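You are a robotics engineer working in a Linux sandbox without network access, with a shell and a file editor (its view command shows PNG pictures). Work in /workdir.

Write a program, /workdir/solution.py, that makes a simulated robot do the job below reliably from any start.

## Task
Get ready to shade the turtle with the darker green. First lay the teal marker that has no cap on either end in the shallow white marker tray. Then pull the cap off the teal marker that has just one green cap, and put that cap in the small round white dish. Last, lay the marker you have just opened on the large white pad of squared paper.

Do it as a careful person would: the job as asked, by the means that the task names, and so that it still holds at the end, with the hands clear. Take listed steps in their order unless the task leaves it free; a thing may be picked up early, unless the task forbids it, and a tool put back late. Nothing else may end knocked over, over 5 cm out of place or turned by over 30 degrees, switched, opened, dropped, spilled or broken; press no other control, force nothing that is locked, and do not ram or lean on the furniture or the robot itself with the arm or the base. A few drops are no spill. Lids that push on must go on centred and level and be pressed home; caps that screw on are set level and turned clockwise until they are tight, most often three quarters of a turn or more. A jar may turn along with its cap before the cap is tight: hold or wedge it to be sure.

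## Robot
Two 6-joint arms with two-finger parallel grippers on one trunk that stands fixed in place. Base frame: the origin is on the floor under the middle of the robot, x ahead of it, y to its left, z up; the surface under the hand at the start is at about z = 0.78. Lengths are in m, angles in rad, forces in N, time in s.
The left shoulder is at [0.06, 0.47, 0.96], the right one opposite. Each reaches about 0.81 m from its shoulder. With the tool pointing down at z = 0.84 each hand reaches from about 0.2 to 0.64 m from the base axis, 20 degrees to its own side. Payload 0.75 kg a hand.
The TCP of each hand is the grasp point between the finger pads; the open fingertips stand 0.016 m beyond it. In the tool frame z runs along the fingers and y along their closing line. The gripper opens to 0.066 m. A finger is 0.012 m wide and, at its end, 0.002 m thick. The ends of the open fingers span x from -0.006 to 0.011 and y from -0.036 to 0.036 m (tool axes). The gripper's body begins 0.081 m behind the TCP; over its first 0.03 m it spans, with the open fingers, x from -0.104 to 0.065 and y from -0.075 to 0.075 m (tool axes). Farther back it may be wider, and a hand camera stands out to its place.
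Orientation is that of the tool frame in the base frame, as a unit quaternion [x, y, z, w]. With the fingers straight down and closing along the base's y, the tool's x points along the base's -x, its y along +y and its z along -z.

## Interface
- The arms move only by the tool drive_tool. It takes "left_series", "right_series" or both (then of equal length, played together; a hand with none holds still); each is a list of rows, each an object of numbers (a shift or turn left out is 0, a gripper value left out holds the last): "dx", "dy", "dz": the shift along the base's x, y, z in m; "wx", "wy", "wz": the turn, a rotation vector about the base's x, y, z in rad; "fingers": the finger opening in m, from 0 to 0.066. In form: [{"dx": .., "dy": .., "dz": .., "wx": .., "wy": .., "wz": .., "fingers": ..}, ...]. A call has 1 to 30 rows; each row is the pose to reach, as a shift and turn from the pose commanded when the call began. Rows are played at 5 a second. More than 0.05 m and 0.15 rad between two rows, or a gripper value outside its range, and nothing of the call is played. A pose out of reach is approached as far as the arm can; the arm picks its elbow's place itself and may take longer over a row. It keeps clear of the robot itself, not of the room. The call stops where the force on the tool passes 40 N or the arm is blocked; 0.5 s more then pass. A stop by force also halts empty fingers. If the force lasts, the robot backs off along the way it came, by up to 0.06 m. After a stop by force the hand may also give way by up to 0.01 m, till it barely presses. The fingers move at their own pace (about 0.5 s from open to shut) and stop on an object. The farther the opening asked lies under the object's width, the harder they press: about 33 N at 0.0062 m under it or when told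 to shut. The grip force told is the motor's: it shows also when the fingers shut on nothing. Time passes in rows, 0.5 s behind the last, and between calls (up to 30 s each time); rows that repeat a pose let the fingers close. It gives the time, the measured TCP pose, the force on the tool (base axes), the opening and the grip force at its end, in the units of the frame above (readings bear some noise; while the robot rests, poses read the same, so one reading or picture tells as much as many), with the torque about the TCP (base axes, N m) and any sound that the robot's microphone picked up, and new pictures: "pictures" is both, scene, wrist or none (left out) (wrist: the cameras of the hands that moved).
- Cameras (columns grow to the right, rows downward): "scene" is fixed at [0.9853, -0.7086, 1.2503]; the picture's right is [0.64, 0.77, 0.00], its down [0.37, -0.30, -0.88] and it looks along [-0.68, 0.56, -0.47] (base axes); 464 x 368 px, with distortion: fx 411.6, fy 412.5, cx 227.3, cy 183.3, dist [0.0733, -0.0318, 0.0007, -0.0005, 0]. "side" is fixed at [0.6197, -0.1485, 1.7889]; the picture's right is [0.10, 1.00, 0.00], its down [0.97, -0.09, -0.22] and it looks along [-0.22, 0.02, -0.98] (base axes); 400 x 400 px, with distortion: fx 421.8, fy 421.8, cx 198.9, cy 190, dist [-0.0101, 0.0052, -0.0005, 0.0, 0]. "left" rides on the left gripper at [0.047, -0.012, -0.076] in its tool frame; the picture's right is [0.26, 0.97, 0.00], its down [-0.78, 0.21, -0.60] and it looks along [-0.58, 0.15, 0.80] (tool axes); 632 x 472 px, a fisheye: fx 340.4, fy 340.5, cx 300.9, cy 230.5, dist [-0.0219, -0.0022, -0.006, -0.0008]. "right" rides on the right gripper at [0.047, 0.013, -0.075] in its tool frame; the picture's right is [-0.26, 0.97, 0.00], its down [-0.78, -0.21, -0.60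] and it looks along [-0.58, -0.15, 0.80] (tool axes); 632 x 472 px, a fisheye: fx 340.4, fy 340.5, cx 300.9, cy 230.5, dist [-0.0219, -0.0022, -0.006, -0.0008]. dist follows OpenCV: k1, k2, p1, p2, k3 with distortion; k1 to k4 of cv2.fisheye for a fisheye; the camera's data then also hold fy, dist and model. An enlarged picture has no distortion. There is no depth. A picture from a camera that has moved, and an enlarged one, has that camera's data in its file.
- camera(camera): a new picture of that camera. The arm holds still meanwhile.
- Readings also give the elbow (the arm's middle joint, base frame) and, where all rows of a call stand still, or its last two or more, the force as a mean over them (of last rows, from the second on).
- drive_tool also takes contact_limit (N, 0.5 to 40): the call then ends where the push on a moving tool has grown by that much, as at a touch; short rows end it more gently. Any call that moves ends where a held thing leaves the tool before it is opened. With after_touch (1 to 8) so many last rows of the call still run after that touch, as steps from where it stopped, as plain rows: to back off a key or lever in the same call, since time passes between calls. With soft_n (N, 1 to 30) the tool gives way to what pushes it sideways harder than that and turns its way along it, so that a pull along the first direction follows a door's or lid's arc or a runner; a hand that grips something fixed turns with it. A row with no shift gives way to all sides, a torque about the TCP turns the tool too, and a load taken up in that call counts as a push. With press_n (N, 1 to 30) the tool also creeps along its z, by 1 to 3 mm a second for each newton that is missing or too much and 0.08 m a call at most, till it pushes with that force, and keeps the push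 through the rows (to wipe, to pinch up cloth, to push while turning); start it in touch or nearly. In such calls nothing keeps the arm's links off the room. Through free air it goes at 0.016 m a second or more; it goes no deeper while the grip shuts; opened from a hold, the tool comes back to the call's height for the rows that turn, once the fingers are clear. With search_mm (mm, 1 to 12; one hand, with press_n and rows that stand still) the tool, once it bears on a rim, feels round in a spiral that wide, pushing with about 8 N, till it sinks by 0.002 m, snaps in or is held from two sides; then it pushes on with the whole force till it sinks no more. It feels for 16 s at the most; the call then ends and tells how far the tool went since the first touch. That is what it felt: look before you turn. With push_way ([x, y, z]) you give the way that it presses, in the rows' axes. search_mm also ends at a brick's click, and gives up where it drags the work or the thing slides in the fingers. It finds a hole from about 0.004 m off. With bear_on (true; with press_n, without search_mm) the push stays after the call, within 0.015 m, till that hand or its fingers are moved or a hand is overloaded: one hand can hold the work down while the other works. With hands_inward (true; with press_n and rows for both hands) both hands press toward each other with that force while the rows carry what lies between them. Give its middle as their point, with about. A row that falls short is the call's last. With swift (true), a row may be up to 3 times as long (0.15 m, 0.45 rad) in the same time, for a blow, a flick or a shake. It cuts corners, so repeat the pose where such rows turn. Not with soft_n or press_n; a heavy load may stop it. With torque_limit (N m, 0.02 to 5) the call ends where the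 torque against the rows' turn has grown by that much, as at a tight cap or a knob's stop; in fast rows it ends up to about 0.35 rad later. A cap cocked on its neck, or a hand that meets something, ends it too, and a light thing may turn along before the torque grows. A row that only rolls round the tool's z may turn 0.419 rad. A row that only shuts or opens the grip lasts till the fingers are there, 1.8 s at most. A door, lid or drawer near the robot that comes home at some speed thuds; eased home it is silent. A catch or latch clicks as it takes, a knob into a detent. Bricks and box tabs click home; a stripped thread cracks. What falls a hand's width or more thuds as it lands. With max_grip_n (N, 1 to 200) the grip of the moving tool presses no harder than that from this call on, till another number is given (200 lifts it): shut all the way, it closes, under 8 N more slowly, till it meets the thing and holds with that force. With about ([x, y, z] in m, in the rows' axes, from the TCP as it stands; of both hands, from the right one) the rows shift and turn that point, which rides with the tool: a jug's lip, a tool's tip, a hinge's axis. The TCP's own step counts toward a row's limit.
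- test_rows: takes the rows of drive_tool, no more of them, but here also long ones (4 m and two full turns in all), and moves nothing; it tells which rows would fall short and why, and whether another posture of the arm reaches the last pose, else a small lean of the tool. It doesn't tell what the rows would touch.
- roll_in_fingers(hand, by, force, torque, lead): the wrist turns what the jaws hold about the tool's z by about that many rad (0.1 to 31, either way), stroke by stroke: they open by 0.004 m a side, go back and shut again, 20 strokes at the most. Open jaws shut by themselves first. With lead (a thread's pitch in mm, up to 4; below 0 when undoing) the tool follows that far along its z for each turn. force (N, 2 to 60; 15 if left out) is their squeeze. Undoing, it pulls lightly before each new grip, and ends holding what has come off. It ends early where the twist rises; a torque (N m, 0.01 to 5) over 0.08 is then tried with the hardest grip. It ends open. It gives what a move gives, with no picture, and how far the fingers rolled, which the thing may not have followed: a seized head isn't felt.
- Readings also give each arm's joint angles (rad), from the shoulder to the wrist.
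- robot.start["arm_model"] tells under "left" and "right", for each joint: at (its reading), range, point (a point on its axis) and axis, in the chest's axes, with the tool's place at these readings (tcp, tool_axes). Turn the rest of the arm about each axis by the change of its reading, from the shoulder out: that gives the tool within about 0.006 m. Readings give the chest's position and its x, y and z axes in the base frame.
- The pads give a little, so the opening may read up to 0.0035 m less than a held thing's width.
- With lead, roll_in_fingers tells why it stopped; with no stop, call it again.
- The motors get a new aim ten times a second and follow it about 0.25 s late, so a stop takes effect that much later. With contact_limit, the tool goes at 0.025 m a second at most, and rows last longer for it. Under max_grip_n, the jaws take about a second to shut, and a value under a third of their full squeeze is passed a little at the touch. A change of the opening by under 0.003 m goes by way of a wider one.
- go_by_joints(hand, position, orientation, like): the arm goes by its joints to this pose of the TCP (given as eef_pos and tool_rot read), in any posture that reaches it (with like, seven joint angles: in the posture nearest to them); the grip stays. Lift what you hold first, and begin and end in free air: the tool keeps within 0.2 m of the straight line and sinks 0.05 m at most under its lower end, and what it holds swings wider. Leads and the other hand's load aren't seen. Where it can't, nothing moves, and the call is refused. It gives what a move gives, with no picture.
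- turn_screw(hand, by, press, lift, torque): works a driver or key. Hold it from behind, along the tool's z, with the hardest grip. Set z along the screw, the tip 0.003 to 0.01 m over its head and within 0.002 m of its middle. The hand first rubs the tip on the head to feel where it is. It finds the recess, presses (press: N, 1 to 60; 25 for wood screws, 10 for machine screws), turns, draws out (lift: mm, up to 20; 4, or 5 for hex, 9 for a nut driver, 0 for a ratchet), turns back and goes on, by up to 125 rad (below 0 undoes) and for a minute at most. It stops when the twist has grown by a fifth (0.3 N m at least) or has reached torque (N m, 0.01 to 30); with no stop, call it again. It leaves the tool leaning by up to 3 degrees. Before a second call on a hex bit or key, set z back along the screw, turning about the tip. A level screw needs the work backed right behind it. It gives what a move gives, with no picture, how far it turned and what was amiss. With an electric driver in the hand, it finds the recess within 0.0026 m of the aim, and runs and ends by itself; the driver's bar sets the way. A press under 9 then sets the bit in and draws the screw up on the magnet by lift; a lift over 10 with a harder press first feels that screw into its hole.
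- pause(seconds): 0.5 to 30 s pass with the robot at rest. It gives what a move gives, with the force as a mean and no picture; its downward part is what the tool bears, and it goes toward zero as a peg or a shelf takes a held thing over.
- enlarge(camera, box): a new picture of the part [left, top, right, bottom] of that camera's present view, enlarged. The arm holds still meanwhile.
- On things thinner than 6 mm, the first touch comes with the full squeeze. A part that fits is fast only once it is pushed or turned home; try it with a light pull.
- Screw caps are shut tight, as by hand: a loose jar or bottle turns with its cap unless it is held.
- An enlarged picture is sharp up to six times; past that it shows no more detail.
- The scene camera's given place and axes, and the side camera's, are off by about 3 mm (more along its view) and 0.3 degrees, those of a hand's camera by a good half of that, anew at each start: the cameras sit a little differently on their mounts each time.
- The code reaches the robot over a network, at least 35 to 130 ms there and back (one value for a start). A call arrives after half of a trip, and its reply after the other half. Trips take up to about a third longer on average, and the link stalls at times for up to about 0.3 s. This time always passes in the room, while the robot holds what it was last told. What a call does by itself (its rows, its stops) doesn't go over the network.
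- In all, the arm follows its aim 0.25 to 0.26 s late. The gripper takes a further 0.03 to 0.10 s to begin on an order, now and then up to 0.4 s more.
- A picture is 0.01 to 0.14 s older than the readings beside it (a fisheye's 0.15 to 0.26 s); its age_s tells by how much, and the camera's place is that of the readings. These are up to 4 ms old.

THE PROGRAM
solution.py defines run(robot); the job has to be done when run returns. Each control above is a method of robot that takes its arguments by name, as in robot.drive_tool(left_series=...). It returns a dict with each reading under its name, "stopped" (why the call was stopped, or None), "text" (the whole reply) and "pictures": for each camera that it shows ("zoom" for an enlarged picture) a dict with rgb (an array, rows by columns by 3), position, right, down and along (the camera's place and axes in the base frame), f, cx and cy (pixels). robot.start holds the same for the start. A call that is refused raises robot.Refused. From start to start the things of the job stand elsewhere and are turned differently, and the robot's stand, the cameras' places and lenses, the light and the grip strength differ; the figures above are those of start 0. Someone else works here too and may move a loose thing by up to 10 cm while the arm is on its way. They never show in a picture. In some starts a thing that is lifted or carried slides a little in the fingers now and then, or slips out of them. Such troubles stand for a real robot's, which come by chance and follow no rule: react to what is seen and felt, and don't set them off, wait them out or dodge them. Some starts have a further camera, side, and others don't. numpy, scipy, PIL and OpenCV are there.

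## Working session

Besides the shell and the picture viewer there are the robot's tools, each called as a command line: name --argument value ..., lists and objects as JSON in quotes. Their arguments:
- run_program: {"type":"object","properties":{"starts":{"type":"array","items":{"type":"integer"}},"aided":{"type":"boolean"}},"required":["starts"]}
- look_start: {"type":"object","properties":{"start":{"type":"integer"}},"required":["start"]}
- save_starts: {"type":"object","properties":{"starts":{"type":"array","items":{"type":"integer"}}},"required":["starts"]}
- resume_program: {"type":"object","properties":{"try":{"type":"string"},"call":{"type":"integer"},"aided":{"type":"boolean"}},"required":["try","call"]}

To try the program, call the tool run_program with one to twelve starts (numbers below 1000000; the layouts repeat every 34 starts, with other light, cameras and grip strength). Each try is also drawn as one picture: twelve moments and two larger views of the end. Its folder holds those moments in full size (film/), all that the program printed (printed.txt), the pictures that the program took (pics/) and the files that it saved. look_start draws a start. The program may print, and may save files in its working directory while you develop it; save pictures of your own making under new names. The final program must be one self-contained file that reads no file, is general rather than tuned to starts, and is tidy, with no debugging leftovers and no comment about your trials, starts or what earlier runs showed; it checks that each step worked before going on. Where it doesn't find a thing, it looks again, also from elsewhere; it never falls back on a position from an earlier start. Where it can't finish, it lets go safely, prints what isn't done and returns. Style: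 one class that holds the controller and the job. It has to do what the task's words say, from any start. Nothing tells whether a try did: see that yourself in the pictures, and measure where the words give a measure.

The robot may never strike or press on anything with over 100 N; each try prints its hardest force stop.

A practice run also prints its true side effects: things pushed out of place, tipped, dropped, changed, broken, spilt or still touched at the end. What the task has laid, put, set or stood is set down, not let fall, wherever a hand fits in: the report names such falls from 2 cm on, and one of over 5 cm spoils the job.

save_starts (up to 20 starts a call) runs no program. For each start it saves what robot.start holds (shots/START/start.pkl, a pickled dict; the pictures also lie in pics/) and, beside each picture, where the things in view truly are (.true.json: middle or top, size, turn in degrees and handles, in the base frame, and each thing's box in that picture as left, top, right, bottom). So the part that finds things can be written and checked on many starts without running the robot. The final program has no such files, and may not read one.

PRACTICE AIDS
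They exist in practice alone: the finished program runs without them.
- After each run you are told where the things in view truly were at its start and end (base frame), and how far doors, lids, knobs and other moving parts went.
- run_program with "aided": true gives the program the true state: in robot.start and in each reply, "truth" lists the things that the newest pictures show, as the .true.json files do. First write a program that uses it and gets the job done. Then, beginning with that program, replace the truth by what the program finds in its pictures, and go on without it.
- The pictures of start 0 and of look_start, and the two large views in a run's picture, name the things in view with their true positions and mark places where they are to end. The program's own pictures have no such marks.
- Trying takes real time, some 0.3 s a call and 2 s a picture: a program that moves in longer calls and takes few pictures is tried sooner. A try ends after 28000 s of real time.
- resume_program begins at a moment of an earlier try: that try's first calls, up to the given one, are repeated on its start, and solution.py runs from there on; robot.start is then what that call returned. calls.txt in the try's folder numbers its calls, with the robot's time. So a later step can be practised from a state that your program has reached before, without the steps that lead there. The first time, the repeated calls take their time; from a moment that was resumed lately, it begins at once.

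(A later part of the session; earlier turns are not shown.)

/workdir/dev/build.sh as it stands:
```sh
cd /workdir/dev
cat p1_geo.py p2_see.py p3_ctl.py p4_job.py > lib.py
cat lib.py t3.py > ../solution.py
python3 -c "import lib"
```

```bash
cd /workdir/dev && cat p4_job.py; cat t3.py
```

```text
    # ------------------------------------------------------------ finding

    def floor(self, point):
        """The height of what a thing at this point lies on."""
        for holder, height in FLOORS.items():
            found = self.known.get(holder)
            if found and margin(holder, (point[None] - found.place) @ found.axes) > 0:
                return TABLE + height
        return TABLE

    def obstacles(self, name):
        """The discs that the other things take up, as they were last seen."""
        return np.vstack([np.zeros((0, 3))] + [SHAPES[other].bars @ found.axes.T + found.place * [1, 1, 0]
                                               for other, found in self.known.items() if other != name and found.likely])

    def identify(self, name, views, middle, radius):
        """Look for a thing in these views. Half seen, it counts only where it was seen before."""
        shape, last = SHAPES[name], self.known.get(name)
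        middle = np.r_[middle[:2], (TABLE if name in FLOORS else self.floor(middle)) + shape.rest]
        for thing in candidates(views, shape, middle, radius):
            moved = np.linalg.norm((thing.place - last.place)[:2]) if last else 0
            spine = thing.place + np.outer([-0.03, 0, 0.03], thing.axes[:, 0])
            mistaken = moved > 0.2 or name not in FLOORS and clearance(spine, self.obstacles(name)).max() < 0
            stayed = last and last.likely and moved < 0.012
            if thing.likely and (stayed or thing.checked and thing.seen > 0.5 and not mistaken):
                if last and shape.turns == 36 and thing.axes[:, 0] @ last.axes[:, 0] < 0:
                    thing.axes = thing.axes * [-1, -1, 1]
                self.known[name] = thing
                return True
        return False

    def outlooks(self, hand, name):
        """Views to seek a thing in, each with a middle and a radius: from here first, then from elsewhere."""
        last, axes = self.known.get(name), self.pose(hand)[1]
        for aside in [None, *ASIDES] if last else []:
            if aside is not None:
                step = turn(tool_yaw(axes) * UP) @ aside * [1, 1, not self.grips[hand]]
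                tip = draw_in(self.arms[hand], np.r_[last.place[:2], TABLE + CARRY] + step, axes)
                self.make_room(hand, tip)
                self.travel(hand, tip, axes)
            view = self.look(hand)
            self.check_grip(hand, [view])
            if not SHAPES[name].wide:
                yield [view], last.place, 0.14
            yield [view, self.overview(last.place)], last.place, 0.14
        for middle in MIDDLES:
            yield [self.overview(middle)], middle, 0.3
        self.put_back(hand)
        for tip, axes in LOOKOUTS[hand]:
            self.make_room(hand, tip)
            self.travel(hand, tip, axes)
            view = self.look(hand)
            yield [view], on_table(view.place, view.axes[:, 2]), 0.33

    def locate(self, hand, *names):
        """Seek a thing, which may show as any of these, and tell as which it does."""
        for outlook in self.outlooks(hand, names[0]):
            for name in names:
                if self.identify(name, *outlook):
                    return name
        raise RuntimeError(f"the {names[0]} is not to be seen")

    def survey(self):
        """Map the table, calibrate both arms from their lookouts, and find the things of the job."""
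        views = {hand: [] for hand in HANDS}
        for poses in zip(*(LOOKOUTS[hand] for hand in HANDS)):
            self.move(dict(zip(HANDS, poses)))
            if self.table_map is None:
                self.map_table()
            for hand in HANDS:
                views[hand].append(self.look(hand) if views[hand] else self.seat_camera(hand))
        self.park("left")
        for name, hand in (("tray", "right"), ("pad", "right"), ("dish", "left"),
                           ("bare marker", "right"), ("capped marker", "right")):
            order = views[hand] if SHAPES[name].wide else views[hand][::-1]
            if not any(self.identify(name, [view], on_table(view.place, view.axes[:, 2]), 0.33) for view in order):
                self.locate(hand, name)

    # ------------------------------------------------------------ handling

    def held_pose(self, hand):
        if not self.grips[hand]:
            raise RuntimeError(f"the {hand} hand is empty")
        return thing_pose(self.grips[hand], *self.pose(hand))

    def check_grip(self, hand, views):
        """Measure how the held thing sits in the fingers. False if the views don't show it there."""
        grip, (tip, axes) = self.grips[hand], self.pose(hand)
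        if not grip:
            return False
        freedom = [0.012, 0.003, 0.004, 0, 0.08 * (grip.name != "cap"), 0.03]
        thing = fit(views, SHAPES[grip.name], *thing_pose(grip.first, tip, axes), freedom)
        if thing.likely:
            grip.place, grip.axes = axes.T @ (thing.place - tip), axes.T @ thing.axes
        return thing.likely

    def forget_grip(self, hand):
        """The hand holds nothing any more; its thing is to be sought below where it was."""
        place, axes = self.held_pose(hand)
        self.known[self.grips[hand].name] = Record(place=place, axes=turn(heading(axes[:, 0]) * UP), likely=False)
        self.grips[hand] = None

    def shut(self, hand, grip):
        self.fingers(hand, 0.0)
        if not 0.0095 < self.arms[hand].opening < 0.0165:
            self.fingers(hand, GAPE)
            raise RuntimeError(f"the {hand} hand has missed the {grip.name}")
        self.grips[hand], grip.taken = grip, self.pose(hand)
        self.known.pop(grip.name, None)

    def let_go(self, hand):
        """Open just enough, and rise straight up."""
        self.forget_grip(hand)
        self.fingers(hand, 0.026)
        tip, axes = self.pose(hand)
        self.move({hand: (np.r_[tip[:2], TABLE + CRUISE], axes)}, 0.01)

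    def set_down(self, *hands):
        """Lay whatever these hands hold on what is below it, lowering them together."""
        goals = {}
        for hand in hands:
            if self.grips[hand]:
                place, (tip, axes) = self.held_pose(hand)[0], self.pose(hand)
                goals[hand] = tip + (self.floor(place) + THICK / 2 + HOVER - place[2]) * UP, axes
        if goals:
            self.move(goals, 0.008)
        for hand in goals:
            if self.grips[hand]:
                self.let_go(hand)

    def put_back(self, hand):
        """Lay whatever the hand holds down where it was taken."""
        if self.grips[hand]:
            tip, axes = self.grips[hand].taken
            self.make_room(hand, tip)
            self.travel(hand, np.r_[tip[:2], TABLE + CARRY], axes)
            self.set_down(hand)

    def park(self, hand):
        self.put_back(hand)
        self.travel(hand, *LOOKOUTS[hand][0])

    def make_room(self, hand, point):
        """Take the other hand off to its own side if it is near this point."""
        other, side = ("left", 1) if hand == "right" else ("right", -1)
        tip, axes = self.pose(other)
        if np.linalg.norm((tip - point)[:2]) < 0.2:
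            self.travel(other, np.array([0.36, point[1] + side * 0.24, max(tip[2], TABLE + CARRY)]), axes)

    def grasp_spots(self, name):
        """Spots to grip a lying thing at: in line with it and at its middle, unless a finger has no room there."""
        found, grip = self.known[name], make_grip(name)
        discs = np.vstack([(self.obstacles(name) - found.place * [1, 1, 0]) @ found.axes, SHAPES[name].bars])
        alongs = {"cap": [0], "capped marker": [0, -0.015, -0.03]}.get(name, [0, -0.015, 0.015, -0.03, 0.03])
        blades = box((-0.006, 0.001), (-GAPE / 2 - 0.002, GAPE / 2 + 0.002), (0,)) - grip.axes.T @ grip.place
        spots = []
        for place in box(alongs, np.linspace(-0.009, 0.009, 13), (0,)):
            for way in (0,) if name == "capped marker" else (0, np.pi):
                for skew in (0, 0.15, -0.15, 0.3, -0.3, 0.45, -0.45):
                    room = min(clearance(place + blades @ turn((way + skew) * UP).T, discs).min(), 0.009)
                    spots.append((10 * room - np.abs(place) @ [0.3, 1, 0] - 0.1 * abs(skew), place, way + skew))
        return spots

    def spot_pose(self, grip, target, spot):
        """The hand's pose for a spot on the target."""
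        found = self.known[target]
        height = TABLE + FLOORS[target] + HOVER if target in FLOORS else self.floor(found.place)
        place = np.r_[(found.place + found.axes @ spot[1])[:2], height + THICK / 2]
        return hand_pose(grip, place, found.axes @ turn(spot[2] * UP))

    def rank_spots(self, hand, grip, target):
        """The spots on the target, the best first; a long stretch or swing of the arm counts against one."""
        def cost(spot):
            pose = self.spot_pose(grip, target, spot)
            stretch = np.linalg.norm(wrist_offset(self.arms[hand], *pose))
            return 0.15 * max(stretch - 0.52, 0) + 0.002 * abs(self.swing(hand, *pose)) - spot[0]

        return sorted(SPOTS[target] if target in SPOTS else self.grasp_spots(target), key=cost)

    def aim(self, hand, grip, target, spots):
        """The hand's pose for the first of these spots that it reaches; those before are dropped."""
        while spots:
            tip, axes = self.spot_pose(grip, target, spots[0])
            if all(self.reaches(hand, tip + rise * UP, axes) for rise in (0, 0.05)):
                return tip, axes
            spots.pop(0)
        raise RuntimeError(f"the {target} is out of the {hand} hand's reach")

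    def approach(self, hand, grip, target, rises):
        """Go down to a spot on the target, finding the target anew at each height and following it."""
        spots, stage, loaded = self.rank_spots(hand, grip, target), 0, self.grips[hand]
        tip, axes = self.aim(hand, grip, target, spots)
        for _ in range(8):
            self.make_room(hand, tip)
            self.travel(hand, tip + rises[stage] * UP, axes)
            before = self.known[target].place
            self.locate(hand, target)
            if loaded and not self.grips[hand]:
                raise RuntimeError(f"the {grip.name} is no longer in the hand")
            if np.linalg.norm(self.known[target].place - before) > 0.02:
                spots = self.rank_spots(hand, grip, target)
            tip, axes = self.aim(hand, grip, target, spots)
            offset = self.pose(hand)[0] - tip
            miss = np.linalg.norm(offset[:2]) + 0.05 * abs(self.swing(hand, tip, axes))
            if stage == len(rises) - 1 and miss < 0.007 and offset[2] < 0.004:
                return
            stage = 0 if miss > 0.025 else min(stage + 1, len(rises) - (1 if miss < 0.007 else 2))
        raise RuntimeError(f"the {hand} hand can't settle on the {target}")

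    def hover(self, hand, *names):
        """Look at a lying thing from above, with the fingers wide, and tell as which of these it shows."""
        grip = make_grip(names[0])
        tip, axes = self.aim(hand, grip, names[0], self.rank_spots(hand, grip, names[0]))
        self.make_room(hand, tip)
        self.travel(hand, tip + 0.1 * UP, axes)
        if self.arms[hand].opening < 0.06:
            self.fingers(hand, 0.066)
        return self.locate(hand, *names)

    def pick(self, hand, name):
        grip = make_grip(name)
        self.fingers(hand, GAPE)
        self.approach(hand, grip, name, (0.07, 0.028, 0))
        place, axes = thing_pose(grip, *self.pose(hand))
        self.shut(hand, make_grip(name, (self.known[name].place - place) @ axes[:, 0]))
        tip, axes = self.pose(hand)
        self.move({hand: (np.r_[tip[:2], TABLE + CARRY], axes)}, 0.008)
        if not self.check_grip(hand, [self.look(hand)]):
            self.set_down(hand)
            raise RuntimeError(f"the {hand} hand hasn't got hold of the {name}")

    def lies_in(self, hand, name, holder):
        thing = self.known[name]
        if np.linalg.norm((thing.place - self.known[holder].place)[:2]) > 0.16:
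            return False
        self.locate(hand, holder)
        half = (0.01 if name == "cap" else 0.066) * thing.axes[:, 0]
        found = self.known[holder]
        return margin(holder, (thing.place + [-half, half] - found.place) @ found.axes) > 0

    def put(self, hand, name, holder):
        """Bring a thing into its holder, unless it is seen to lie there. True once it is seen there."""
        if not self.grips[hand]:
            self.hover(hand, name)
            if self.lies_in(hand, name, holder):
                return True
            self.pick(hand, name)
        self.approach(hand, self.grips[hand], holder, (0.035, 0))
        self.let_go(hand)
        return False

    # ------------------------------------------------------------ pulling the cap off

    def meeting_pose(self):
        """Where the marker is held for both hands to reach it, its cap to the left and clear of the dish."""
        def room(place):
            return min(0.04, clearance(place + box((0,), (0, 0.06, 0.12), (0,)), self.obstacles("cap")).min())

        axes = turn(np.pi / 2 * UP)
        places = box((0.38, 0.34, 0.41, 0.3), (-0.06, -0.09, -0.12), (TABLE + CARRY + DEPTH,))
        for place in sorted(places, key=room, reverse=True):
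            if self.reaches("left", *self.cap_pose(place, axes)):
                return place, axes
        raise RuntimeError("the hands find no place to meet")

    @staticmethod
    def cap_pose(place, axes):
        """The left hand's pose on the cap of a marker with this pose."""
        return hand_pose(make_grip("cap"), place + CAP_AT * axes[:, 0], turn(heading(-axes[:, 0]) * UP))

    def grip_cap(self):
        """Bring the left hand in from above and behind the cap, both cameras watching it, and shut."""
        self.fingers("left", 0.04)
        for back in (0.07, 0.025, 0, 0, 0, 0):
            place, axes = self.held_pose("right")
            tip, pointing = self.cap_pose(place, axes)
            self.move({"left": (tip + back * (axes[:, 0] + UP), pointing)}, max(0.005, back / 3))
            if not self.check_grip("right", [self.look(hand) for hand in HANDS]):
                raise RuntimeError("the capped marker isn't seen in the right hand")
            if self.grips["right"].place[0] < -0.004:
                raise RuntimeError("the marker is gripped too near its cap")
            miss = (self.cap_pose(*self.held_pose("right"))[0] - self.pose("left")[0]) @ axes
            if (np.abs(miss) < [0.005, 0.003, 0.003]).all():
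                return self.shut("left", make_grip("cap"))
        raise RuntimeError("the left hand can't settle on the cap")

    def uncap(self):
        """Hold the marker in the right hand and pull its cap off with the left. True once they are seen apart."""
        self.set_down(*HANDS)
        self.park("left")
        after_pull = ["opened marker"] if "opened marker" in self.known else []
        if self.hover("right", *after_pull, "capped marker") == "opened marker":
            return True
        for name in ("opened marker", "cap"):
            self.known.pop(name, None)
        self.pick("right", "capped marker")
        self.travel("right", *hand_pose(self.grips["right"], *self.meeting_pose()))
        self.grip_cap()
        along = self.held_pose("right")[1][:, 0]
        self.grips["right"].name = "opened marker"
        self.move({hand: (self.pose(hand)[0] + way * along, self.pose(hand)[1])
                   for hand, way in (("left", 0.04), ("right", -0.02))}, 0.004)
        views = [self.look(hand) for hand in HANDS]
        return all(self.check_grip(hand, views) for hand in HANDS)

    # ------------------------------------------------------------ the whole job

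    def persist(self, placing):
        """Try a step till it is seen to be done."""
        for _ in range(7):
            try:
                if self.put(*placing) if placing else self.uncap():
                    return
            except (RuntimeError, self.robot.Refused) as setback:
                print(f"Setback: {setback}.")
        raise RuntimeError("too many setbacks")

    def run(self):
        try:
            self.survey()
            for deed, placing in STEPS:
                self.persist(placing)
                self.undone.remove(deed)
            for deed, placing in STEPS:
                if placing:
                    self.undone.append(deed)
                    self.persist(placing)
                    self.undone.remove(deed)
        except (RuntimeError, self.robot.Refused) as reason:
            print(f"Giving up: {reason}.")
        for hand in HANDS:
            try:
                self.park(hand)
            except (RuntimeError, self.robot.Refused) as reason:
                print(f"The {hand} hand isn't parked: {reason}.")
        print("Not done: " + "; ".join(self.undone) + "." if self.undone else "The job is done.")


def run(robot):
    MarkerJob(robot).run()


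import pickle, io, builtins, time as _time, traceback
np.set_printoptions(precision=1, suppress=True, linewidth=250)
LOG=open('log.txt','w')
def log(*a): builtins.print(*a,file=LOG); LOG.flush()
def print(*a): builtins.print(*a); log('#####',*a)
TN={'bare marker':'light green marker','capped marker':'dark green marker','opened marker':'dark green marker','cap':'dark green brush tip cap','tray':'marker tray','pad':'grid paper pad','dish':'bead dish'}
class Spy:
    def __init__(s, robot): s.r=robot; s.start=robot.start; s.Refused=robot.Refused; s.truth={}; s.n=0; s.note(robot.start)
    def note(s, r):
        if 'left_eef_pos' in r: s.last=r
        t=r.get('truth') or []
        if isinstance(t,dict): t=t.get('things',[x for v in t.values() if isinstance(v,list) for x in v])
        for x in t:
            if 'centre' in x:
                o=s.truth.get(x['name'])
                if o and np.linalg.norm(np.subtract(o['centre'],x['centre']))>.004 and x['centre'][2]<.8 and o['centre'][2]<.8: log('   TRUTH-MOVED',x['name'],o['centre'],o.get('yaw'),'->',x['centre'],x.get('yaw'))
                s.truth[x['name']]=x
        if r.get('stopped'): print('   STOP call',s.n,r.get('time'),r['stopped'][:150])
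        for l in r.get('text','').split('\n'):
            if 'sound' in l or 'short' in l: log('   TEXT',l[:200])
    def __getattr__(s,n):
        def f(**k):
            assert s.n<520,'too long'
            r=getattr(s.r,n)(**k); s.n+=1; s.note(r); return r
        return f
_cand=candidates
def candidates(views,shape,middle,radius):
    for t in _cand(views,shape,middle,radius):
        log('      cand',t.place*1000,f"{np.degrees(heading(t.axes[:,0])):.0f} m{t.match:.2f} s{t.seen:.2f}",'likely' if t.likely else 'no','checked' if t.checked else '?'); yield t
_fit=fit
def fit(*a):
    global LASTFIT
    LASTFIT=_fit(*a); return LASTFIT
class Dev(MarkerJob):
    def keep(s,v,hand):
        v.id=len(s.views)
        s.views.append(dict(hand=hand,v={k:getattr(v,k) for k in ('place','axes','fisheye','focal','centre','dist')},png=cv2.imencode('.png',v.rgb)[1],hidden=cv2.imencode('.png',(v.colours.sum(2)==0).astype(np.uint8))[1],truth=dict(s.robot.truth),pose={h:s.pose(h) for h in HANDS},opening={h:s.arms[h].opening for h in HANDS},grips={h:dict(vars(g),first=vars(g.first)) if g else None for h,g in s.grips.items()},call=s.robot.n))
        return v
    def look(s,hand,view=None):
        v=s.keep(super().look(hand,view),hand); e=s.errors
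        log('look',v.id,hand,'call',s.robot.n,s.pose(hand)[0]*1000,np.round(getattr(v,'matches',0),2).tolist(),'off',np.degrees(e[OFFSETS[hand]]),'loc',e[LOCAL[hand]][:3]*1000)
        return v
    def overview(s,m): return s.keep(super().overview(m),'scene')
    def tr(s,name,place,axes):
        t=s.robot.truth.get(TN[name])
        if not t: return ''
        e=place-t['centre']
        if 'marker' in name: e=e+.0145*axes[:,0]*(1 if name!='bare marker' else -np.sign(e@axes[:,0]))
        if name=='dish': e[2]-=.016
        return f"ERR {e*1000} true yaw {t.get('yaw')} tilt {t.get('tilt')}"
    def identify(s,name,views,middle,radius):
        t=_time.time(); ok=super().identify(name,views,middle,radius); k=s.known.get(name)
        log('  identify',name,[v.id for v in views],radius,f'{_time.time()-t:.1f}s','FOUND '+f"m{k.match:.2f} s{k.seen:.2f} "+s.tr(name,k.place,k.axes) if ok else 'NOT FOUND')
        return ok
    def check_grip(s,hand,views):
        ok=super().check_grip(hand,views); g=s.grips[hand]
        if g:
            t=LASTFIT; n=g.first
            log('  grip',hand,g.name,[v.id for v in views],'OK' if ok else 'BAD',f"m{t.match:.2f} s{t.seen:.2f}",'shift',n.axes.T@(g.place-n.place)*1000,'rot',np.degrees(turn_vector(n.axes.T@g.axes)),f'pitch {np.degrees(np.arcsin(t.axes[2,0])):.1f}',s.tr(g.name,t.place,t.axes))
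        return ok
    def move(s,goals,pace=0.025):
        try: super().move(goals,pace)
        finally:
            for h,(t,a) in goals.items(): log('   move',h,t*1000,f'yaw {np.degrees(wrap(tool_yaw(a))):.0f}','err',(s.pose(h)[0]-t)*1000,f"{np.degrees(np.linalg.norm(turn_vector(s.pose(h)[1]@a.T))):.1f}",'F',s.robot.last[h+'_wrist_force'],'op',s.arms[h].opening,'t',s.robot.last['time'])
    def fingers(s,hand,o):
        super().fingers(hand,o); log('   fingers',hand,o,s.arms[hand].opening,s.robot.last[hand+'_gripper_force'])
    def persist(s,p):
        log('=== step',p); super().persist(p)
def run(robot):
    j=Dev(Spy(robot)); j.views=[]; t=_time.time()
    try: j.run()
    finally: pickle.dump(j.views,open('views.pkl','wb')); log('real',_time.time()-t,'cpu',_time.process_time())
```

```bash
cd /workdir/dev && sh build.sh && cat st.py rep.sh && ls ../runs | tail -12
```

```text
import re,glob,sys,numpy as np
for d in sorted(glob.glob(f'/workdir/runs/{sys.argv[1]}_*')):
    L=open(d+'/log.txt').read(); o=[]
    F=[(np.linalg.norm(eval(f)),h) for h,f in re.findall(r'move (\w+) .* F (\[.*?\])',L)]
    E=[np.linalg.norm(np.array(e.split(),float)) for e in re.findall(r'move .* err \[(.*?)\]',L)][8:]
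    for n in ('bare marker','capped marker','opened marker','cap','tray','pad','dish'):
        m=[float(x) for x in re.findall(rf'identify {n} \[.* FOUND m([\d.]+)',L)]
        o.append(f"{n[:4]} {min(m):.2f}" if m else '')
    G=re.findall(r'grip .* OK m([\d.]+).* pitch (\S+) ERR \[(.*?)\] .*tilt (\d+)',L)
    z=[float(g[2].split()[2]) for g in G]; tilt=[abs(int(g[3])-90) for g in G]
    N=[int(float(x)) for x in re.findall(r'look .*?\] \[([\d.]+),',L)]
    nf=len(re.findall('NOT FOUND',L[L.find('=== step'):]))
    print(d.split('_')[-1][5:],f"F{max(F)[0]:.0f}{max(F)[1][0]} err{max(E):.1f}",' '.join(o),f"gz {min(z):.1f}..{max(z):.1f} tilt{max(tilt)}" if G else '',f"nomatch{len(re.findall(r'look .*?. 0(.0)? off',L))} NF{nf} BAD{L.count('BAD')}",L.split('\n')[-2][:9])
# summary of dev logs
for d in /workdir/runs/$1_*; do echo "== $(basename $d) $(tail -n1 $d/log.txt | cut -c1-60)"; grep -E "#####|TEXT|BAD" $d/log.txt | grep -v "job is done" | cut -c1-${2:-170} | head -${3:-8}; done
010_start6
010_start7
010_start8
010_start9
011_start13
011_start15
011_start16
011_start17
011_start2
011_start5
011_start8
011_start9
```

run_program --starts '[18,19,20,21,22,23,24,25]' --aided true

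```text
start 18: the program ran to its end; ended at 352 s after 168 calls; force stops 0; side effects: none; picture: runs/012_start18/film.png
truly, at the start (base frame, m): light green marker middle [0.37, -0.185, 0.786], turned 0.0 degrees; marker tray top [0.38, -0.42, 0.782], turned 90.0 degrees; dark green marker middle [0.45, -0.065, 0.787], turned 0.0 degrees; dark green brush tip cap middle [0.45, -0.018, 0.787], turned 0.0 degrees; bead dish top [0.31, 0.102, 0.787], turned 80.0 degrees; grid paper pad middle [0.607, -0.163, 0.782], turned 86.0 degrees; bead dish middle [0.31, 0.102, 0.797], turned 80.0 degrees; sky blue brush tip cap middle [0.316, -0.421, 0.791], turned 89.0 degrees; sky blue marker middle [0.363, -0.422, 0.791], turned 89.0 degrees; marker tray middle [0.38, -0.42, 0.786], turned 90.0 degrees; pink brush tip cap middle [0.318, -0.461, 0.791], turned 90.0 degrees; pink marker middle [0.365, -0.461, 0.791], turned 90.0 degrees; sky blue fine tip cap middle [0.44, -0.423, 0.791], turned -91.0 degrees; stamp scrubber middle [0.575, 0.24, 0.786], turned -88.0 degrees; yellow brush tip cap middle [0.32, -0.501, 0.791], turned 91.0 degrees; pink fine tip cap middle [0.442, -0.461, 0.791], turned -90.0 degrees
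truly, at the end (base frame, m): light green marker middle [0.389, -0.366, 0.79], turned -89.0 degrees; marker tray top [0.38, -0.42, 0.782], turned 90.0 degrees; dark green marker middle [0.586, -0.159, 0.79], turned -37.0 degrees; dark green brush tip cap middle [0.312, 0.101, 0.794], turned 1.0 degrees; bead dish top [0.31, 0.102, 0.787], turned 80.0 degrees; grid paper pad middle [0.607, -0.163, 0.782], turned 86.0 degrees; sky blue marker middle [0.363, -0.422, 0.791], turned 89.0 degrees; pink marker middle [0.365, -0.461, 0.791], turned 90.0 degrees; sky blue fine tip cap middle [0.44, -0.423, 0.791], turned -91.0 degrees; marker tray middle [0.38, -0.42, 0.786], turned 90.0 degrees; sky blue brush tip cap middle [0.316, -0.421, 0.791], turned 89.0 degrees; pink fine tip cap middle [0.442, -0.461, 0.791], turned -90.0 degrees; pink brush tip cap middle [0.318, -0.461, 0.791], turned 90.0 degrees; yellow marker middle [0.367, -0.5, 0.791], turned 91.0 degrees; yellow fine tip cap middle [0.444, -0.499, 0.791], turned -89.0 degrees; yellow brush tip cap middle [0.32, -0.501, 0.791], turned 91.0 degrees
truly, parts that move: spray button slides from 0 (shut) to 6 (open) mm: -0 at the start, -0 to -0 on the way, -0 at the end; turtle stamp case lid turns from 0 (shut) to 178 (open) degrees: -0 at the start, -0 to -0 on the way, -0 at the end
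The job is done.

start 19: the program ran to its end; ended at 347 s after 158 calls; force stops 0; side effects: none; picture: runs/012_start19/film.png
truly, at the start (base frame, m): light green marker middle [0.32, -0.135, 0.786], turned 0.0 degrees; marker tray top [0.33, -0.37, 0.782], turned 90.0 degrees; dark green marker middle [0.4, -0.015, 0.787], turned 0.0 degrees; dark green brush tip cap middle [0.4, 0.032, 0.787], turned 0.0 degrees; bead dish top [0.256, 0.171, 0.787], turned -88.0 degrees; grid paper pad middle [0.553, -0.142, 0.782], turned -101.0 degrees; bead dish middle [0.256, 0.171, 0.797], turned -88.0 degrees; sky blue marker middle [0.313, -0.372, 0.791], turned 89.0 degrees; sky blue brush tip cap middle [0.266, -0.371, 0.791], turned 89.0 degrees; sky blue fine tip cap middle [0.39, -0.373, 0.791], turned -91.0 degrees; marker tray middle [0.33, -0.37, 0.786], turned 90.0 degrees; pink marker middle [0.315, -0.411, 0.791], turned 90.0 degrees; pink brush tip cap middle [0.268, -0.411, 0.791], turned 90.0 degrees; pink fine tip cap middle [0.392, -0.411, 0.791], turned -90.0 degrees; stamp scrubber middle [0.525, 0.29, 0.786], turned -88.0 degrees; yellow marker middle [0.317, -0.45, 0.791], turned 91.0 degrees
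truly, at the end (base frame, m): light green marker middle [0.339, -0.318, 0.79], turned -90.0 degrees; marker tray top [0.33, -0.37, 0.782], turned 90.0 degrees; dark green marker middle [0.509, -0.128, 0.79], turned 16.0 degrees; dark green brush tip cap middle [0.254, 0.172, 0.794], turned 0.0 degrees; bead dish top [0.256, 0.171, 0.787], turned -88.0 degrees; grid paper pad middle [0.553, -0.142, 0.782], turned -101.0 degrees; pink fine tip cap middle [0.392, -0.411, 0.791], turned -90.0 degrees; sky blue fine tip cap middle [0.39, -0.373, 0.791], turned -91.0 degrees; yellow fine tip cap middle [0.394, -0.449, 0.791], turned -89.0 degrees; pink marker middle [0.315, -0.411, 0.791], turned 90.0 degrees; yellow marker middle [0.317, -0.45, 0.791], turned 91.0 degrees; sky blue marker middle [0.313, -0.372, 0.791], turned 89.0 degrees; marker tray middle [0.33, -0.37, 0.786], turned 90.0 degrees; pink brush tip cap middle [0.268, -0.411, 0.791], turned 90.0 degrees; yellow brush tip cap middle [0.27, -0.451, 0.791], turned 91.0 degrees; bead dish middle [0.256, 0.171, 0.797], turned -88.0 degrees
truly, parts that move: spray button slides from 0 (shut) to 6 (open) mm: -0 at the start, -0 to -0 on the way, -0 at the end; turtle stamp case lid turns from 0 (shut) to 178 (open) degrees: -0 at the start, -0 to -0 on the way, -0 at the end
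The job is done.

start 20: the program ran to its end; ended at 351 s after 161 calls; force stops 0; side effects: none; picture: runs/012_start20/film.png
truly, at the start (base frame, m): light green marker middle [0.32, -0.185, 0.786], turned 0.0 degrees; marker tray top [0.33, -0.42, 0.782], turned 90.0 degrees; dark green marker middle [0.4, -0.065, 0.787], turned 0.0 degrees; dark green brush tip cap middle [0.4, -0.018, 0.787], turned 0.0 degrees; bead dish top [0.279, 0.171, 0.787], turned 120.0 degrees; grid paper pad middle [0.549, -0.283, 0.782], turned -7.0 degrees; bead dish middle [0.279, 0.171, 0.797], turned 120.0 degrees; sky blue marker middle [0.313, -0.422, 0.791], turned 89.0 degrees; sky blue brush tip cap middle [0.266, -0.421, 0.791], turned 89.0 degrees; marker tray middle [0.33, -0.42, 0.786], turned 90.0 degrees; sky blue fine tip cap middle [0.39, -0.423, 0.791], turned -91.0 degrees; pink marker middle [0.315, -0.461, 0.791], turned 90.0 degrees; pink brush tip cap middle [0.268, -0.461, 0.791], turned 90.0 degrees; pink fine tip cap middle [0.392, -0.461, 0.791], turned -90.0 degrees; turtle card strip middle [0.516, -0.285, 0.784]; yellow marker middle [0.317, -0.5, 0.791], turned 91.0 degrees
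truly, at the end (base frame, m): light green marker middle [0.346, -0.369, 0.79], turned -91.0 degrees; marker tray top [0.33, -0.42, 0.782], turned 90.0 degrees; dark green marker middle [0.585, -0.296, 0.79], turned -51.0 degrees; dark green brush tip cap middle [0.278, 0.17, 0.794], turned 1.0 degrees; bead dish top [0.279, 0.171, 0.787], turned 120.0 degrees; grid paper pad middle [0.549, -0.283, 0.782], turned -7.0 degrees; sky blue fine tip cap middle [0.389, -0.423, 0.791], turned -91.0 degrees; pink fine tip cap middle [0.391, -0.461, 0.791], turned -90.0 degrees; sky blue marker middle [0.313, -0.422, 0.791], turned 89.0 degrees; pink marker middle [0.315, -0.461, 0.791], turned 90.0 degrees; marker tray middle [0.33, -0.42, 0.786], turned 90.0 degrees; yellow fine tip cap middle [0.393, -0.499, 0.791], turned -89.0 degrees; yellow marker middle [0.317, -0.5, 0.791], turned 91.0 degrees; bead dish middle [0.279, 0.171, 0.797], turned 120.0 degrees; sky blue brush tip cap middle [0.266, -0.421, 0.791], turned 89.0 degrees; pink brush tip cap middle [0.268, -0.461, 0.791], turned 90.0 degrees
truly, parts that move: spray button slides from 0 (shut) to 6 (open) mm: -0 at the start, -0 to -0 on the way, -0 at the end; turtle stamp case lid turns from 0 (shut) to 178 (open) degrees: -0 at the start, -0 to -0 on the way, -0 at the end; square punch ram slides from 0 (shut) to 8 (open) mm: -0 at the start, -0 to -0 on the way, -0 at the end; square punch lever turns from 0 (shut) to 20 (open) degrees: -0 at the start, -0 to -0 on the way, -0 at the end
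The job is done.

start 21: the program ran to its end; ended at 362 s after 161 calls; force stops 0; side effects: none; picture: runs/012_start21/film.png
truly, at the start (base frame, m): light green marker middle [0.32, -0.185, 0.786], turned 0.0 degrees; marker tray top [0.33, -0.42, 0.782], turned 90.0 degrees; dark green marker middle [0.4, -0.065, 0.787], turned 0.0 degrees; dark green brush tip cap middle [0.4, -0.018, 0.787], turned 0.0 degrees; bead dish top [0.398, 0.164, 0.787], turned 25.0 degrees; grid paper pad middle [0.582, -0.219, 0.782], turned 93.0 degrees; bead dish middle [0.398, 0.164, 0.797], turned 25.0 degrees; sky blue fine tip cap middle [0.39, -0.423, 0.791], turned -91.0 degrees; pink fine tip cap middle [0.392, -0.461, 0.791], turned -90.0 degrees; sky blue marker middle [0.313, -0.422, 0.791], turned 89.0 degrees; marker tray middle [0.33, -0.42, 0.786], turned 90.0 degrees; turtle card strip middle [0.59, -0.251, 0.784]; pink marker middle [0.315, -0.461, 0.791], turned 90.0 degrees; yellow fine tip cap middle [0.394, -0.499, 0.791], turned -89.0 degrees; sky blue brush tip cap middle [0.266, -0.421, 0.791], turned 89.0 degrees; yellow marker middle [0.317, -0.5, 0.791], turned 91.0 degrees
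truly, at the end (base frame, m): light green marker middle [0.342, -0.368, 0.79], turned -91.0 degrees; marker tray top [0.33, -0.42, 0.782], turned 90.0 degrees; dark green marker middle [0.613, -0.179, 0.79], turned -49.0 degrees; dark green brush tip cap middle [0.397, 0.163, 0.794], turned 0.0 degrees; bead dish top [0.398, 0.164, 0.787], turned 25.0 degrees; grid paper pad middle [0.582, -0.219, 0.782], turned 93.0 degrees; sky blue fine tip cap middle [0.39, -0.423, 0.791], turned -91.0 degrees; pink fine tip cap middle [0.392, -0.461, 0.791], turned -90.0 degrees; sky blue marker middle [0.313, -0.422, 0.791], turned 89.0 degrees; pink marker middle [0.315, -0.461, 0.791], turned 90.0 degrees; marker tray middle [0.33, -0.42, 0.786], turned 90.0 degrees; yellow fine tip cap middle [0.394, -0.499, 0.791], turned -89.0 degrees; yellow marker middle [0.317, -0.5, 0.791], turned 91.0 degrees; sky blue brush tip cap middle [0.266, -0.421, 0.791], turned 89.0 degrees; bead dish middle [0.398, 0.164, 0.797], turned 25.0 degrees; pink brush tip cap middle [0.268, -0.461, 0.791], turned 90.0 degrees
truly, parts that move: spray button slides from 0 (shut) to 6 (open) mm: -0 at the start, -0 to -0 on the way, -0 at the end; turtle stamp case lid turns from 0 (shut) to 178 (open) degrees: -0 at the start, -0 to -0 on the way, -0 at the end
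The job is done.

start 22: the program ran to its end; ended at 804 s after 435 calls; force stops 0; side effects: none; picture: runs/012_start22/film.png
truly, at the start (base frame, m): light green marker middle [0.32, -0.185, 0.786], turned 0.0 degrees; marker tray top [0.33, -0.42, 0.782], turned 90.0 degrees; dark green marker middle [0.4, -0.065, 0.787], turned 0.0 degrees; dark green brush tip cap middle [0.4, -0.018, 0.787], turned 0.0 degrees; bead dish top [0.33, 0.114, 0.787], turned 134.0 degrees; grid paper pad middle [0.565, -0.3, 0.782], turned 169.0 degrees; sky blue marker middle [0.313, -0.422, 0.791], turned 89.0 degrees; sky blue brush tip cap middle [0.266, -0.421, 0.791], turned 89.0 degrees; marker tray middle [0.33, -0.42, 0.786], turned 90.0 degrees; sky blue fine tip cap middle [0.39, -0.423, 0.791], turned -91.0 degrees; pink marker middle [0.315, -0.461, 0.791], turned 90.0 degrees; pink brush tip cap middle [0.268, -0.461, 0.791], turned 90.0 degrees; bead dish middle [0.33, 0.114, 0.797], turned 134.0 degrees; pink fine tip cap middle [0.392, -0.461, 0.791], turned -90.0 degrees; yellow marker middle [0.317, -0.5, 0.791], turned 91.0 degrees; yellow brush tip cap middle [0.27, -0.501, 0.791], turned 91.0 degrees
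truly, at the end (base frame, m): light green marker middle [0.342, -0.369, 0.79], turned -91.0 degrees; marker tray top [0.33, -0.42, 0.782], turned 90.0 degrees; dark green marker middle [0.526, -0.266, 0.79], turned 15.0 degrees; dark green brush tip cap middle [0.334, 0.114, 0.794], turned 0.0 degrees; bead dish top [0.33, 0.114, 0.787], turned 134.0 degrees; grid paper pad middle [0.563, -0.3, 0.782], turned 169.0 degrees; sky blue fine tip cap middle [0.39, -0.423, 0.791], turned -91.0 degrees; pink fine tip cap middle [0.392, -0.461, 0.791], turned -90.0 degrees; sky blue marker middle [0.313, -0.422, 0.791], turned 89.0 degrees; spray button middle [0.53, 0.375, 0.892], slid to -0.0 (shut 0.0, open 0.006); pink marker middle [0.315, -0.461, 0.791], turned 90.0 degrees; marker tray middle [0.33, -0.42, 0.786], turned 90.0 degrees; yellow fine tip cap middle [0.394, -0.499, 0.791], turned -89.0 degrees; yellow marker middle [0.317, -0.5, 0.791], turned 91.0 degrees; sky blue brush tip cap middle [0.266, -0.421, 0.791], turned 89.0 degrees; pink brush tip cap middle [0.268, -0.461, 0.791], turned 90.0 degrees
truly, parts that move: spray button slides from 0 (shut) to 6 (open) mm: -0 at the start, -0 to -0 on the way, -0 at the end; turtle stamp case lid turns from 0 (shut) to 178 (open) degrees: -0 at the start, -0 to -0 on the way, -0 at the end
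Setback: the right hand can't settle on the opened marker.
Setback: the right hand can't settle on the opened marker.
Giving up: too many setbacks.
Not done: lay the opened marker on the pad.

start 23: the program ran to its end; ended at 330 s after 158 calls; force stops 0; side effects: none; picture: runs/012_start23/film.png
truly, at the start (base frame, m): light green marker middle [0.37, -0.185, 0.786], turned 0.0 degrees; marker tray top [0.38, -0.42, 0.782], turned 90.0 degrees; dark green marker middle [0.45, -0.065, 0.787], turned 0.0 degrees; dark green brush tip cap middle [0.45, -0.018, 0.787], turned 0.0 degrees; bead dish top [0.428, 0.141, 0.787], turned 120.0 degrees; grid paper pad middle [0.625, -0.293, 0.782], turned -88.0 degrees; sky blue marker middle [0.363, -0.422, 0.791], turned 89.0 degrees; sky blue brush tip cap middle [0.316, -0.421, 0.791], turned 89.0 degrees; marker tray middle [0.38, -0.42, 0.786], turned 90.0 degrees; pink marker middle [0.365, -0.461, 0.791], turned 90.0 degrees; sky blue fine tip cap middle [0.44, -0.423, 0.791], turned -91.0 degrees; pink brush tip cap middle [0.318, -0.461, 0.791], turned 90.0 degrees; pink fine tip cap middle [0.442, -0.461, 0.791], turned -90.0 degrees; yellow marker middle [0.367, -0.5, 0.791], turned 91.0 degrees; yellow brush tip cap middle [0.32, -0.501, 0.791], turned 91.0 degrees; yellow fine tip cap middle [0.444, -0.499, 0.791], turned -89.0 degrees
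truly, at the end (base frame, m): light green marker middle [0.391, -0.367, 0.79], turned -90.0 degrees; marker tray top [0.38, -0.42, 0.782], turned 90.0 degrees; dark green marker middle [0.59, -0.29, 0.79], turned -20.0 degrees; dark green brush tip cap middle [0.429, 0.14, 0.794], turned 1.0 degrees; bead dish top [0.428, 0.141, 0.787], turned 120.0 degrees; grid paper pad middle [0.625, -0.293, 0.782], turned -88.0 degrees; sky blue marker middle [0.363, -0.422, 0.791], turned 89.0 degrees; pink marker middle [0.365, -0.461, 0.791], turned 90.0 degrees; sky blue fine tip cap middle [0.44, -0.423, 0.791], turned -91.0 degrees; sky blue brush tip cap middle [0.316, -0.421, 0.791], turned 89.0 degrees; marker tray middle [0.38, -0.42, 0.786], turned 90.0 degrees; pink brush tip cap middle [0.318, -0.461, 0.791], turned 90.0 degrees; pink fine tip cap middle [0.442, -0.461, 0.791], turned -90.0 degrees; yellow marker middle [0.367, -0.5, 0.791], turned 91.0 degrees; yellow brush tip cap middle [0.32, -0.501, 0.791], turned 91.0 degrees; yellow fine tip cap middle [0.444, -0.499, 0.791], turned -89.0 degrees
truly, parts that move: spray button slides from 0 (shut) to 6 (open) mm: -0 at the start, -0 to -0 on the way, -0 at the end; turtle stamp case lid turns from 0 (shut) to 178 (open) degrees: -0 at the start, -0 to -0 on the way, -0 at the end
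The job is done.

start 24: the program ran to its end; ended at 330 s after 158 calls; force stops 0; side effects: none; picture: runs/012_start24/film.png
truly, at the start (base frame, m): light green marker middle [0.32, -0.235, 0.786], turned 0.0 degrees; marker tray top [0.33, -0.47, 0.782], turned 90.0 degrees; dark green marker middle [0.4, -0.115, 0.787], turned 0.0 degrees; dark green brush tip cap middle [0.4, -0.068, 0.787], turned 0.0 degrees; bead dish top [0.299, 0.077, 0.787], turned 105.0 degrees; grid paper pad middle [0.541, -0.197, 0.782], turned 90.0 degrees; bead dish middle [0.299, 0.077, 0.797], turned 105.0 degrees; sky blue fine tip cap middle [0.39, -0.473, 0.791], turned -91.0 degrees; pink fine tip cap middle [0.392, -0.511, 0.791], turned -90.0 degrees; sky blue marker middle [0.313, -0.472, 0.791], turned 89.0 degrees; marker tray middle [0.33, -0.47, 0.786], turned 90.0 degrees; pink marker middle [0.315, -0.511, 0.791], turned 90.0 degrees; yellow fine tip cap middle [0.394, -0.549, 0.791], turned -89.0 degrees; yellow marker middle [0.317, -0.55, 0.791], turned 91.0 degrees; sky blue brush tip cap middle [0.266, -0.471, 0.791], turned 89.0 degrees; pink brush tip cap middle [0.268, -0.511, 0.791], turned 90.0 degrees
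truly, at the end (base frame, m): light green marker middle [0.346, -0.417, 0.79], turned -90.0 degrees; marker tray top [0.33, -0.47, 0.782], turned 90.0 degrees; dark green marker middle [0.583, -0.172, 0.79], turned -22.0 degrees; dark green brush tip cap middle [0.299, 0.077, 0.794], turned 0.0 degrees; bead dish top [0.299, 0.077, 0.787], turned 105.0 degrees; grid paper pad middle [0.541, -0.197, 0.782], turned 90.0 degrees; sky blue fine tip cap middle [0.39, -0.473, 0.791], turned -91.0 degrees; sky blue marker middle [0.313, -0.472, 0.791], turned 89.0 degrees; pink fine tip cap middle [0.392, -0.511, 0.791], turned -90.0 degrees; marker tray middle [0.33, -0.47, 0.786], turned 90.0 degrees; pink marker middle [0.315, -0.511, 0.791], turned 90.0 degrees; sky blue brush tip cap middle [0.266, -0.471, 0.791], turned 89.0 degrees; yellow fine tip cap middle [0.394, -0.549, 0.791], turned -89.0 degrees; yellow marker middle [0.317, -0.55, 0.791], turned 91.0 degrees; pink brush tip cap middle [0.268, -0.511, 0.791], turned 90.0 degrees; yellow brush tip cap middle [0.27, -0.551, 0.791], turned 91.0 degrees
truly, parts that move: spray button slides from 0 (shut) to 6 (open) mm: -0 at the start, -0 to -0 on the way, -0 at the end; turtle stamp case lid turns from 0 (shut) to 178 (open) degrees: -0 at the start, -0 to -0 on the way, -0 at the end
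The job is done.

start 25: the program ran to its end; ended at 366 s after 170 calls; force stops 0; side effects: none; picture: runs/012_start25/film.png
truly, at the start (base frame, m): light green marker middle [0.32, -0.235, 0.786], turned 0.0 degrees; marker tray top [0.33, -0.47, 0.782], turned 90.0 degrees; dark green marker middle [0.4, -0.115, 0.787], turned 0.0 degrees; dark green brush tip cap middle [0.4, -0.068, 0.787], turned 0.0 degrees; bead dish top [0.309, 0.02, 0.787], turned -31.0 degrees; grid paper pad middle [0.584, -0.358, 0.782], turned 173.0 degrees; bead dish middle [0.309, 0.02, 0.797], turned -31.0 degrees; sky blue fine tip cap middle [0.39, -0.473, 0.791], turned -91.0 degrees; sky blue marker middle [0.313, -0.472, 0.791], turned 89.0 degrees; pink fine tip cap middle [0.392, -0.511, 0.791], turned -90.0 degrees; marker tray middle [0.33, -0.47, 0.786], turned 90.0 degrees; pink marker middle [0.315, -0.511, 0.791], turned 90.0 degrees; yellow fine tip cap middle [0.394, -0.549, 0.791], turned -89.0 degrees; sky blue brush tip cap middle [0.266, -0.471, 0.791], turned 89.0 degrees; yellow marker middle [0.317, -0.55, 0.791], turned 91.0 degrees; pink brush tip cap middle [0.268, -0.511, 0.791], turned 90.0 degrees
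truly, at the end (base frame, m): light green marker middle [0.338, -0.417, 0.79], turned -92.0 degrees; marker tray top [0.33, -0.47, 0.782], turned 90.0 degrees; dark green marker middle [0.568, -0.323, 0.79], turned -50.0 degrees; dark green brush tip cap middle [0.307, 0.02, 0.794], turned 1.0 degrees; bead dish top [0.309, 0.02, 0.787], turned -31.0 degrees; grid paper pad middle [0.584, -0.358, 0.782], turned 173.0 degrees; spray button middle [0.53, 0.325, 0.892], slid to -0.0 (shut 0.0, open 0.006); sky blue fine tip cap middle [0.39, -0.473, 0.791], turned -91.0 degrees; sky blue marker middle [0.313, -0.472, 0.791], turned 89.0 degrees; pink fine tip cap middle [0.392, -0.511, 0.791], turned -90.0 degrees; marker tray middle [0.33, -0.47, 0.786], turned 90.0 degrees; pink marker middle [0.315, -0.511, 0.791], turned 90.0 degrees; yellow fine tip cap middle [0.394, -0.549, 0.791], turned -89.0 degrees; sky blue brush tip cap middle [0.266, -0.471, 0.791], turned 89.0 degrees; yellow marker middle [0.317, -0.55, 0.791], turned 91.0 degrees; stamp cleaner spray middle [0.53, 0.325, 0.83], turned -90.0 degrees
truly, parts that move: spray button slides from 0 (shut) to 6 (open) mm: -0 at the start, -0 to -0 on the way, -0 at the end; turtle stamp case lid turns from 0 (shut) to 178 (open) degrees: -0 at the start, -0 to -0 on the way, -0 at the end; square punch ram slides from 0 (shut) to 8 (open) mm: -0 at the start, -0 to -0 on the way, -0 at the end
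The job is done.
```

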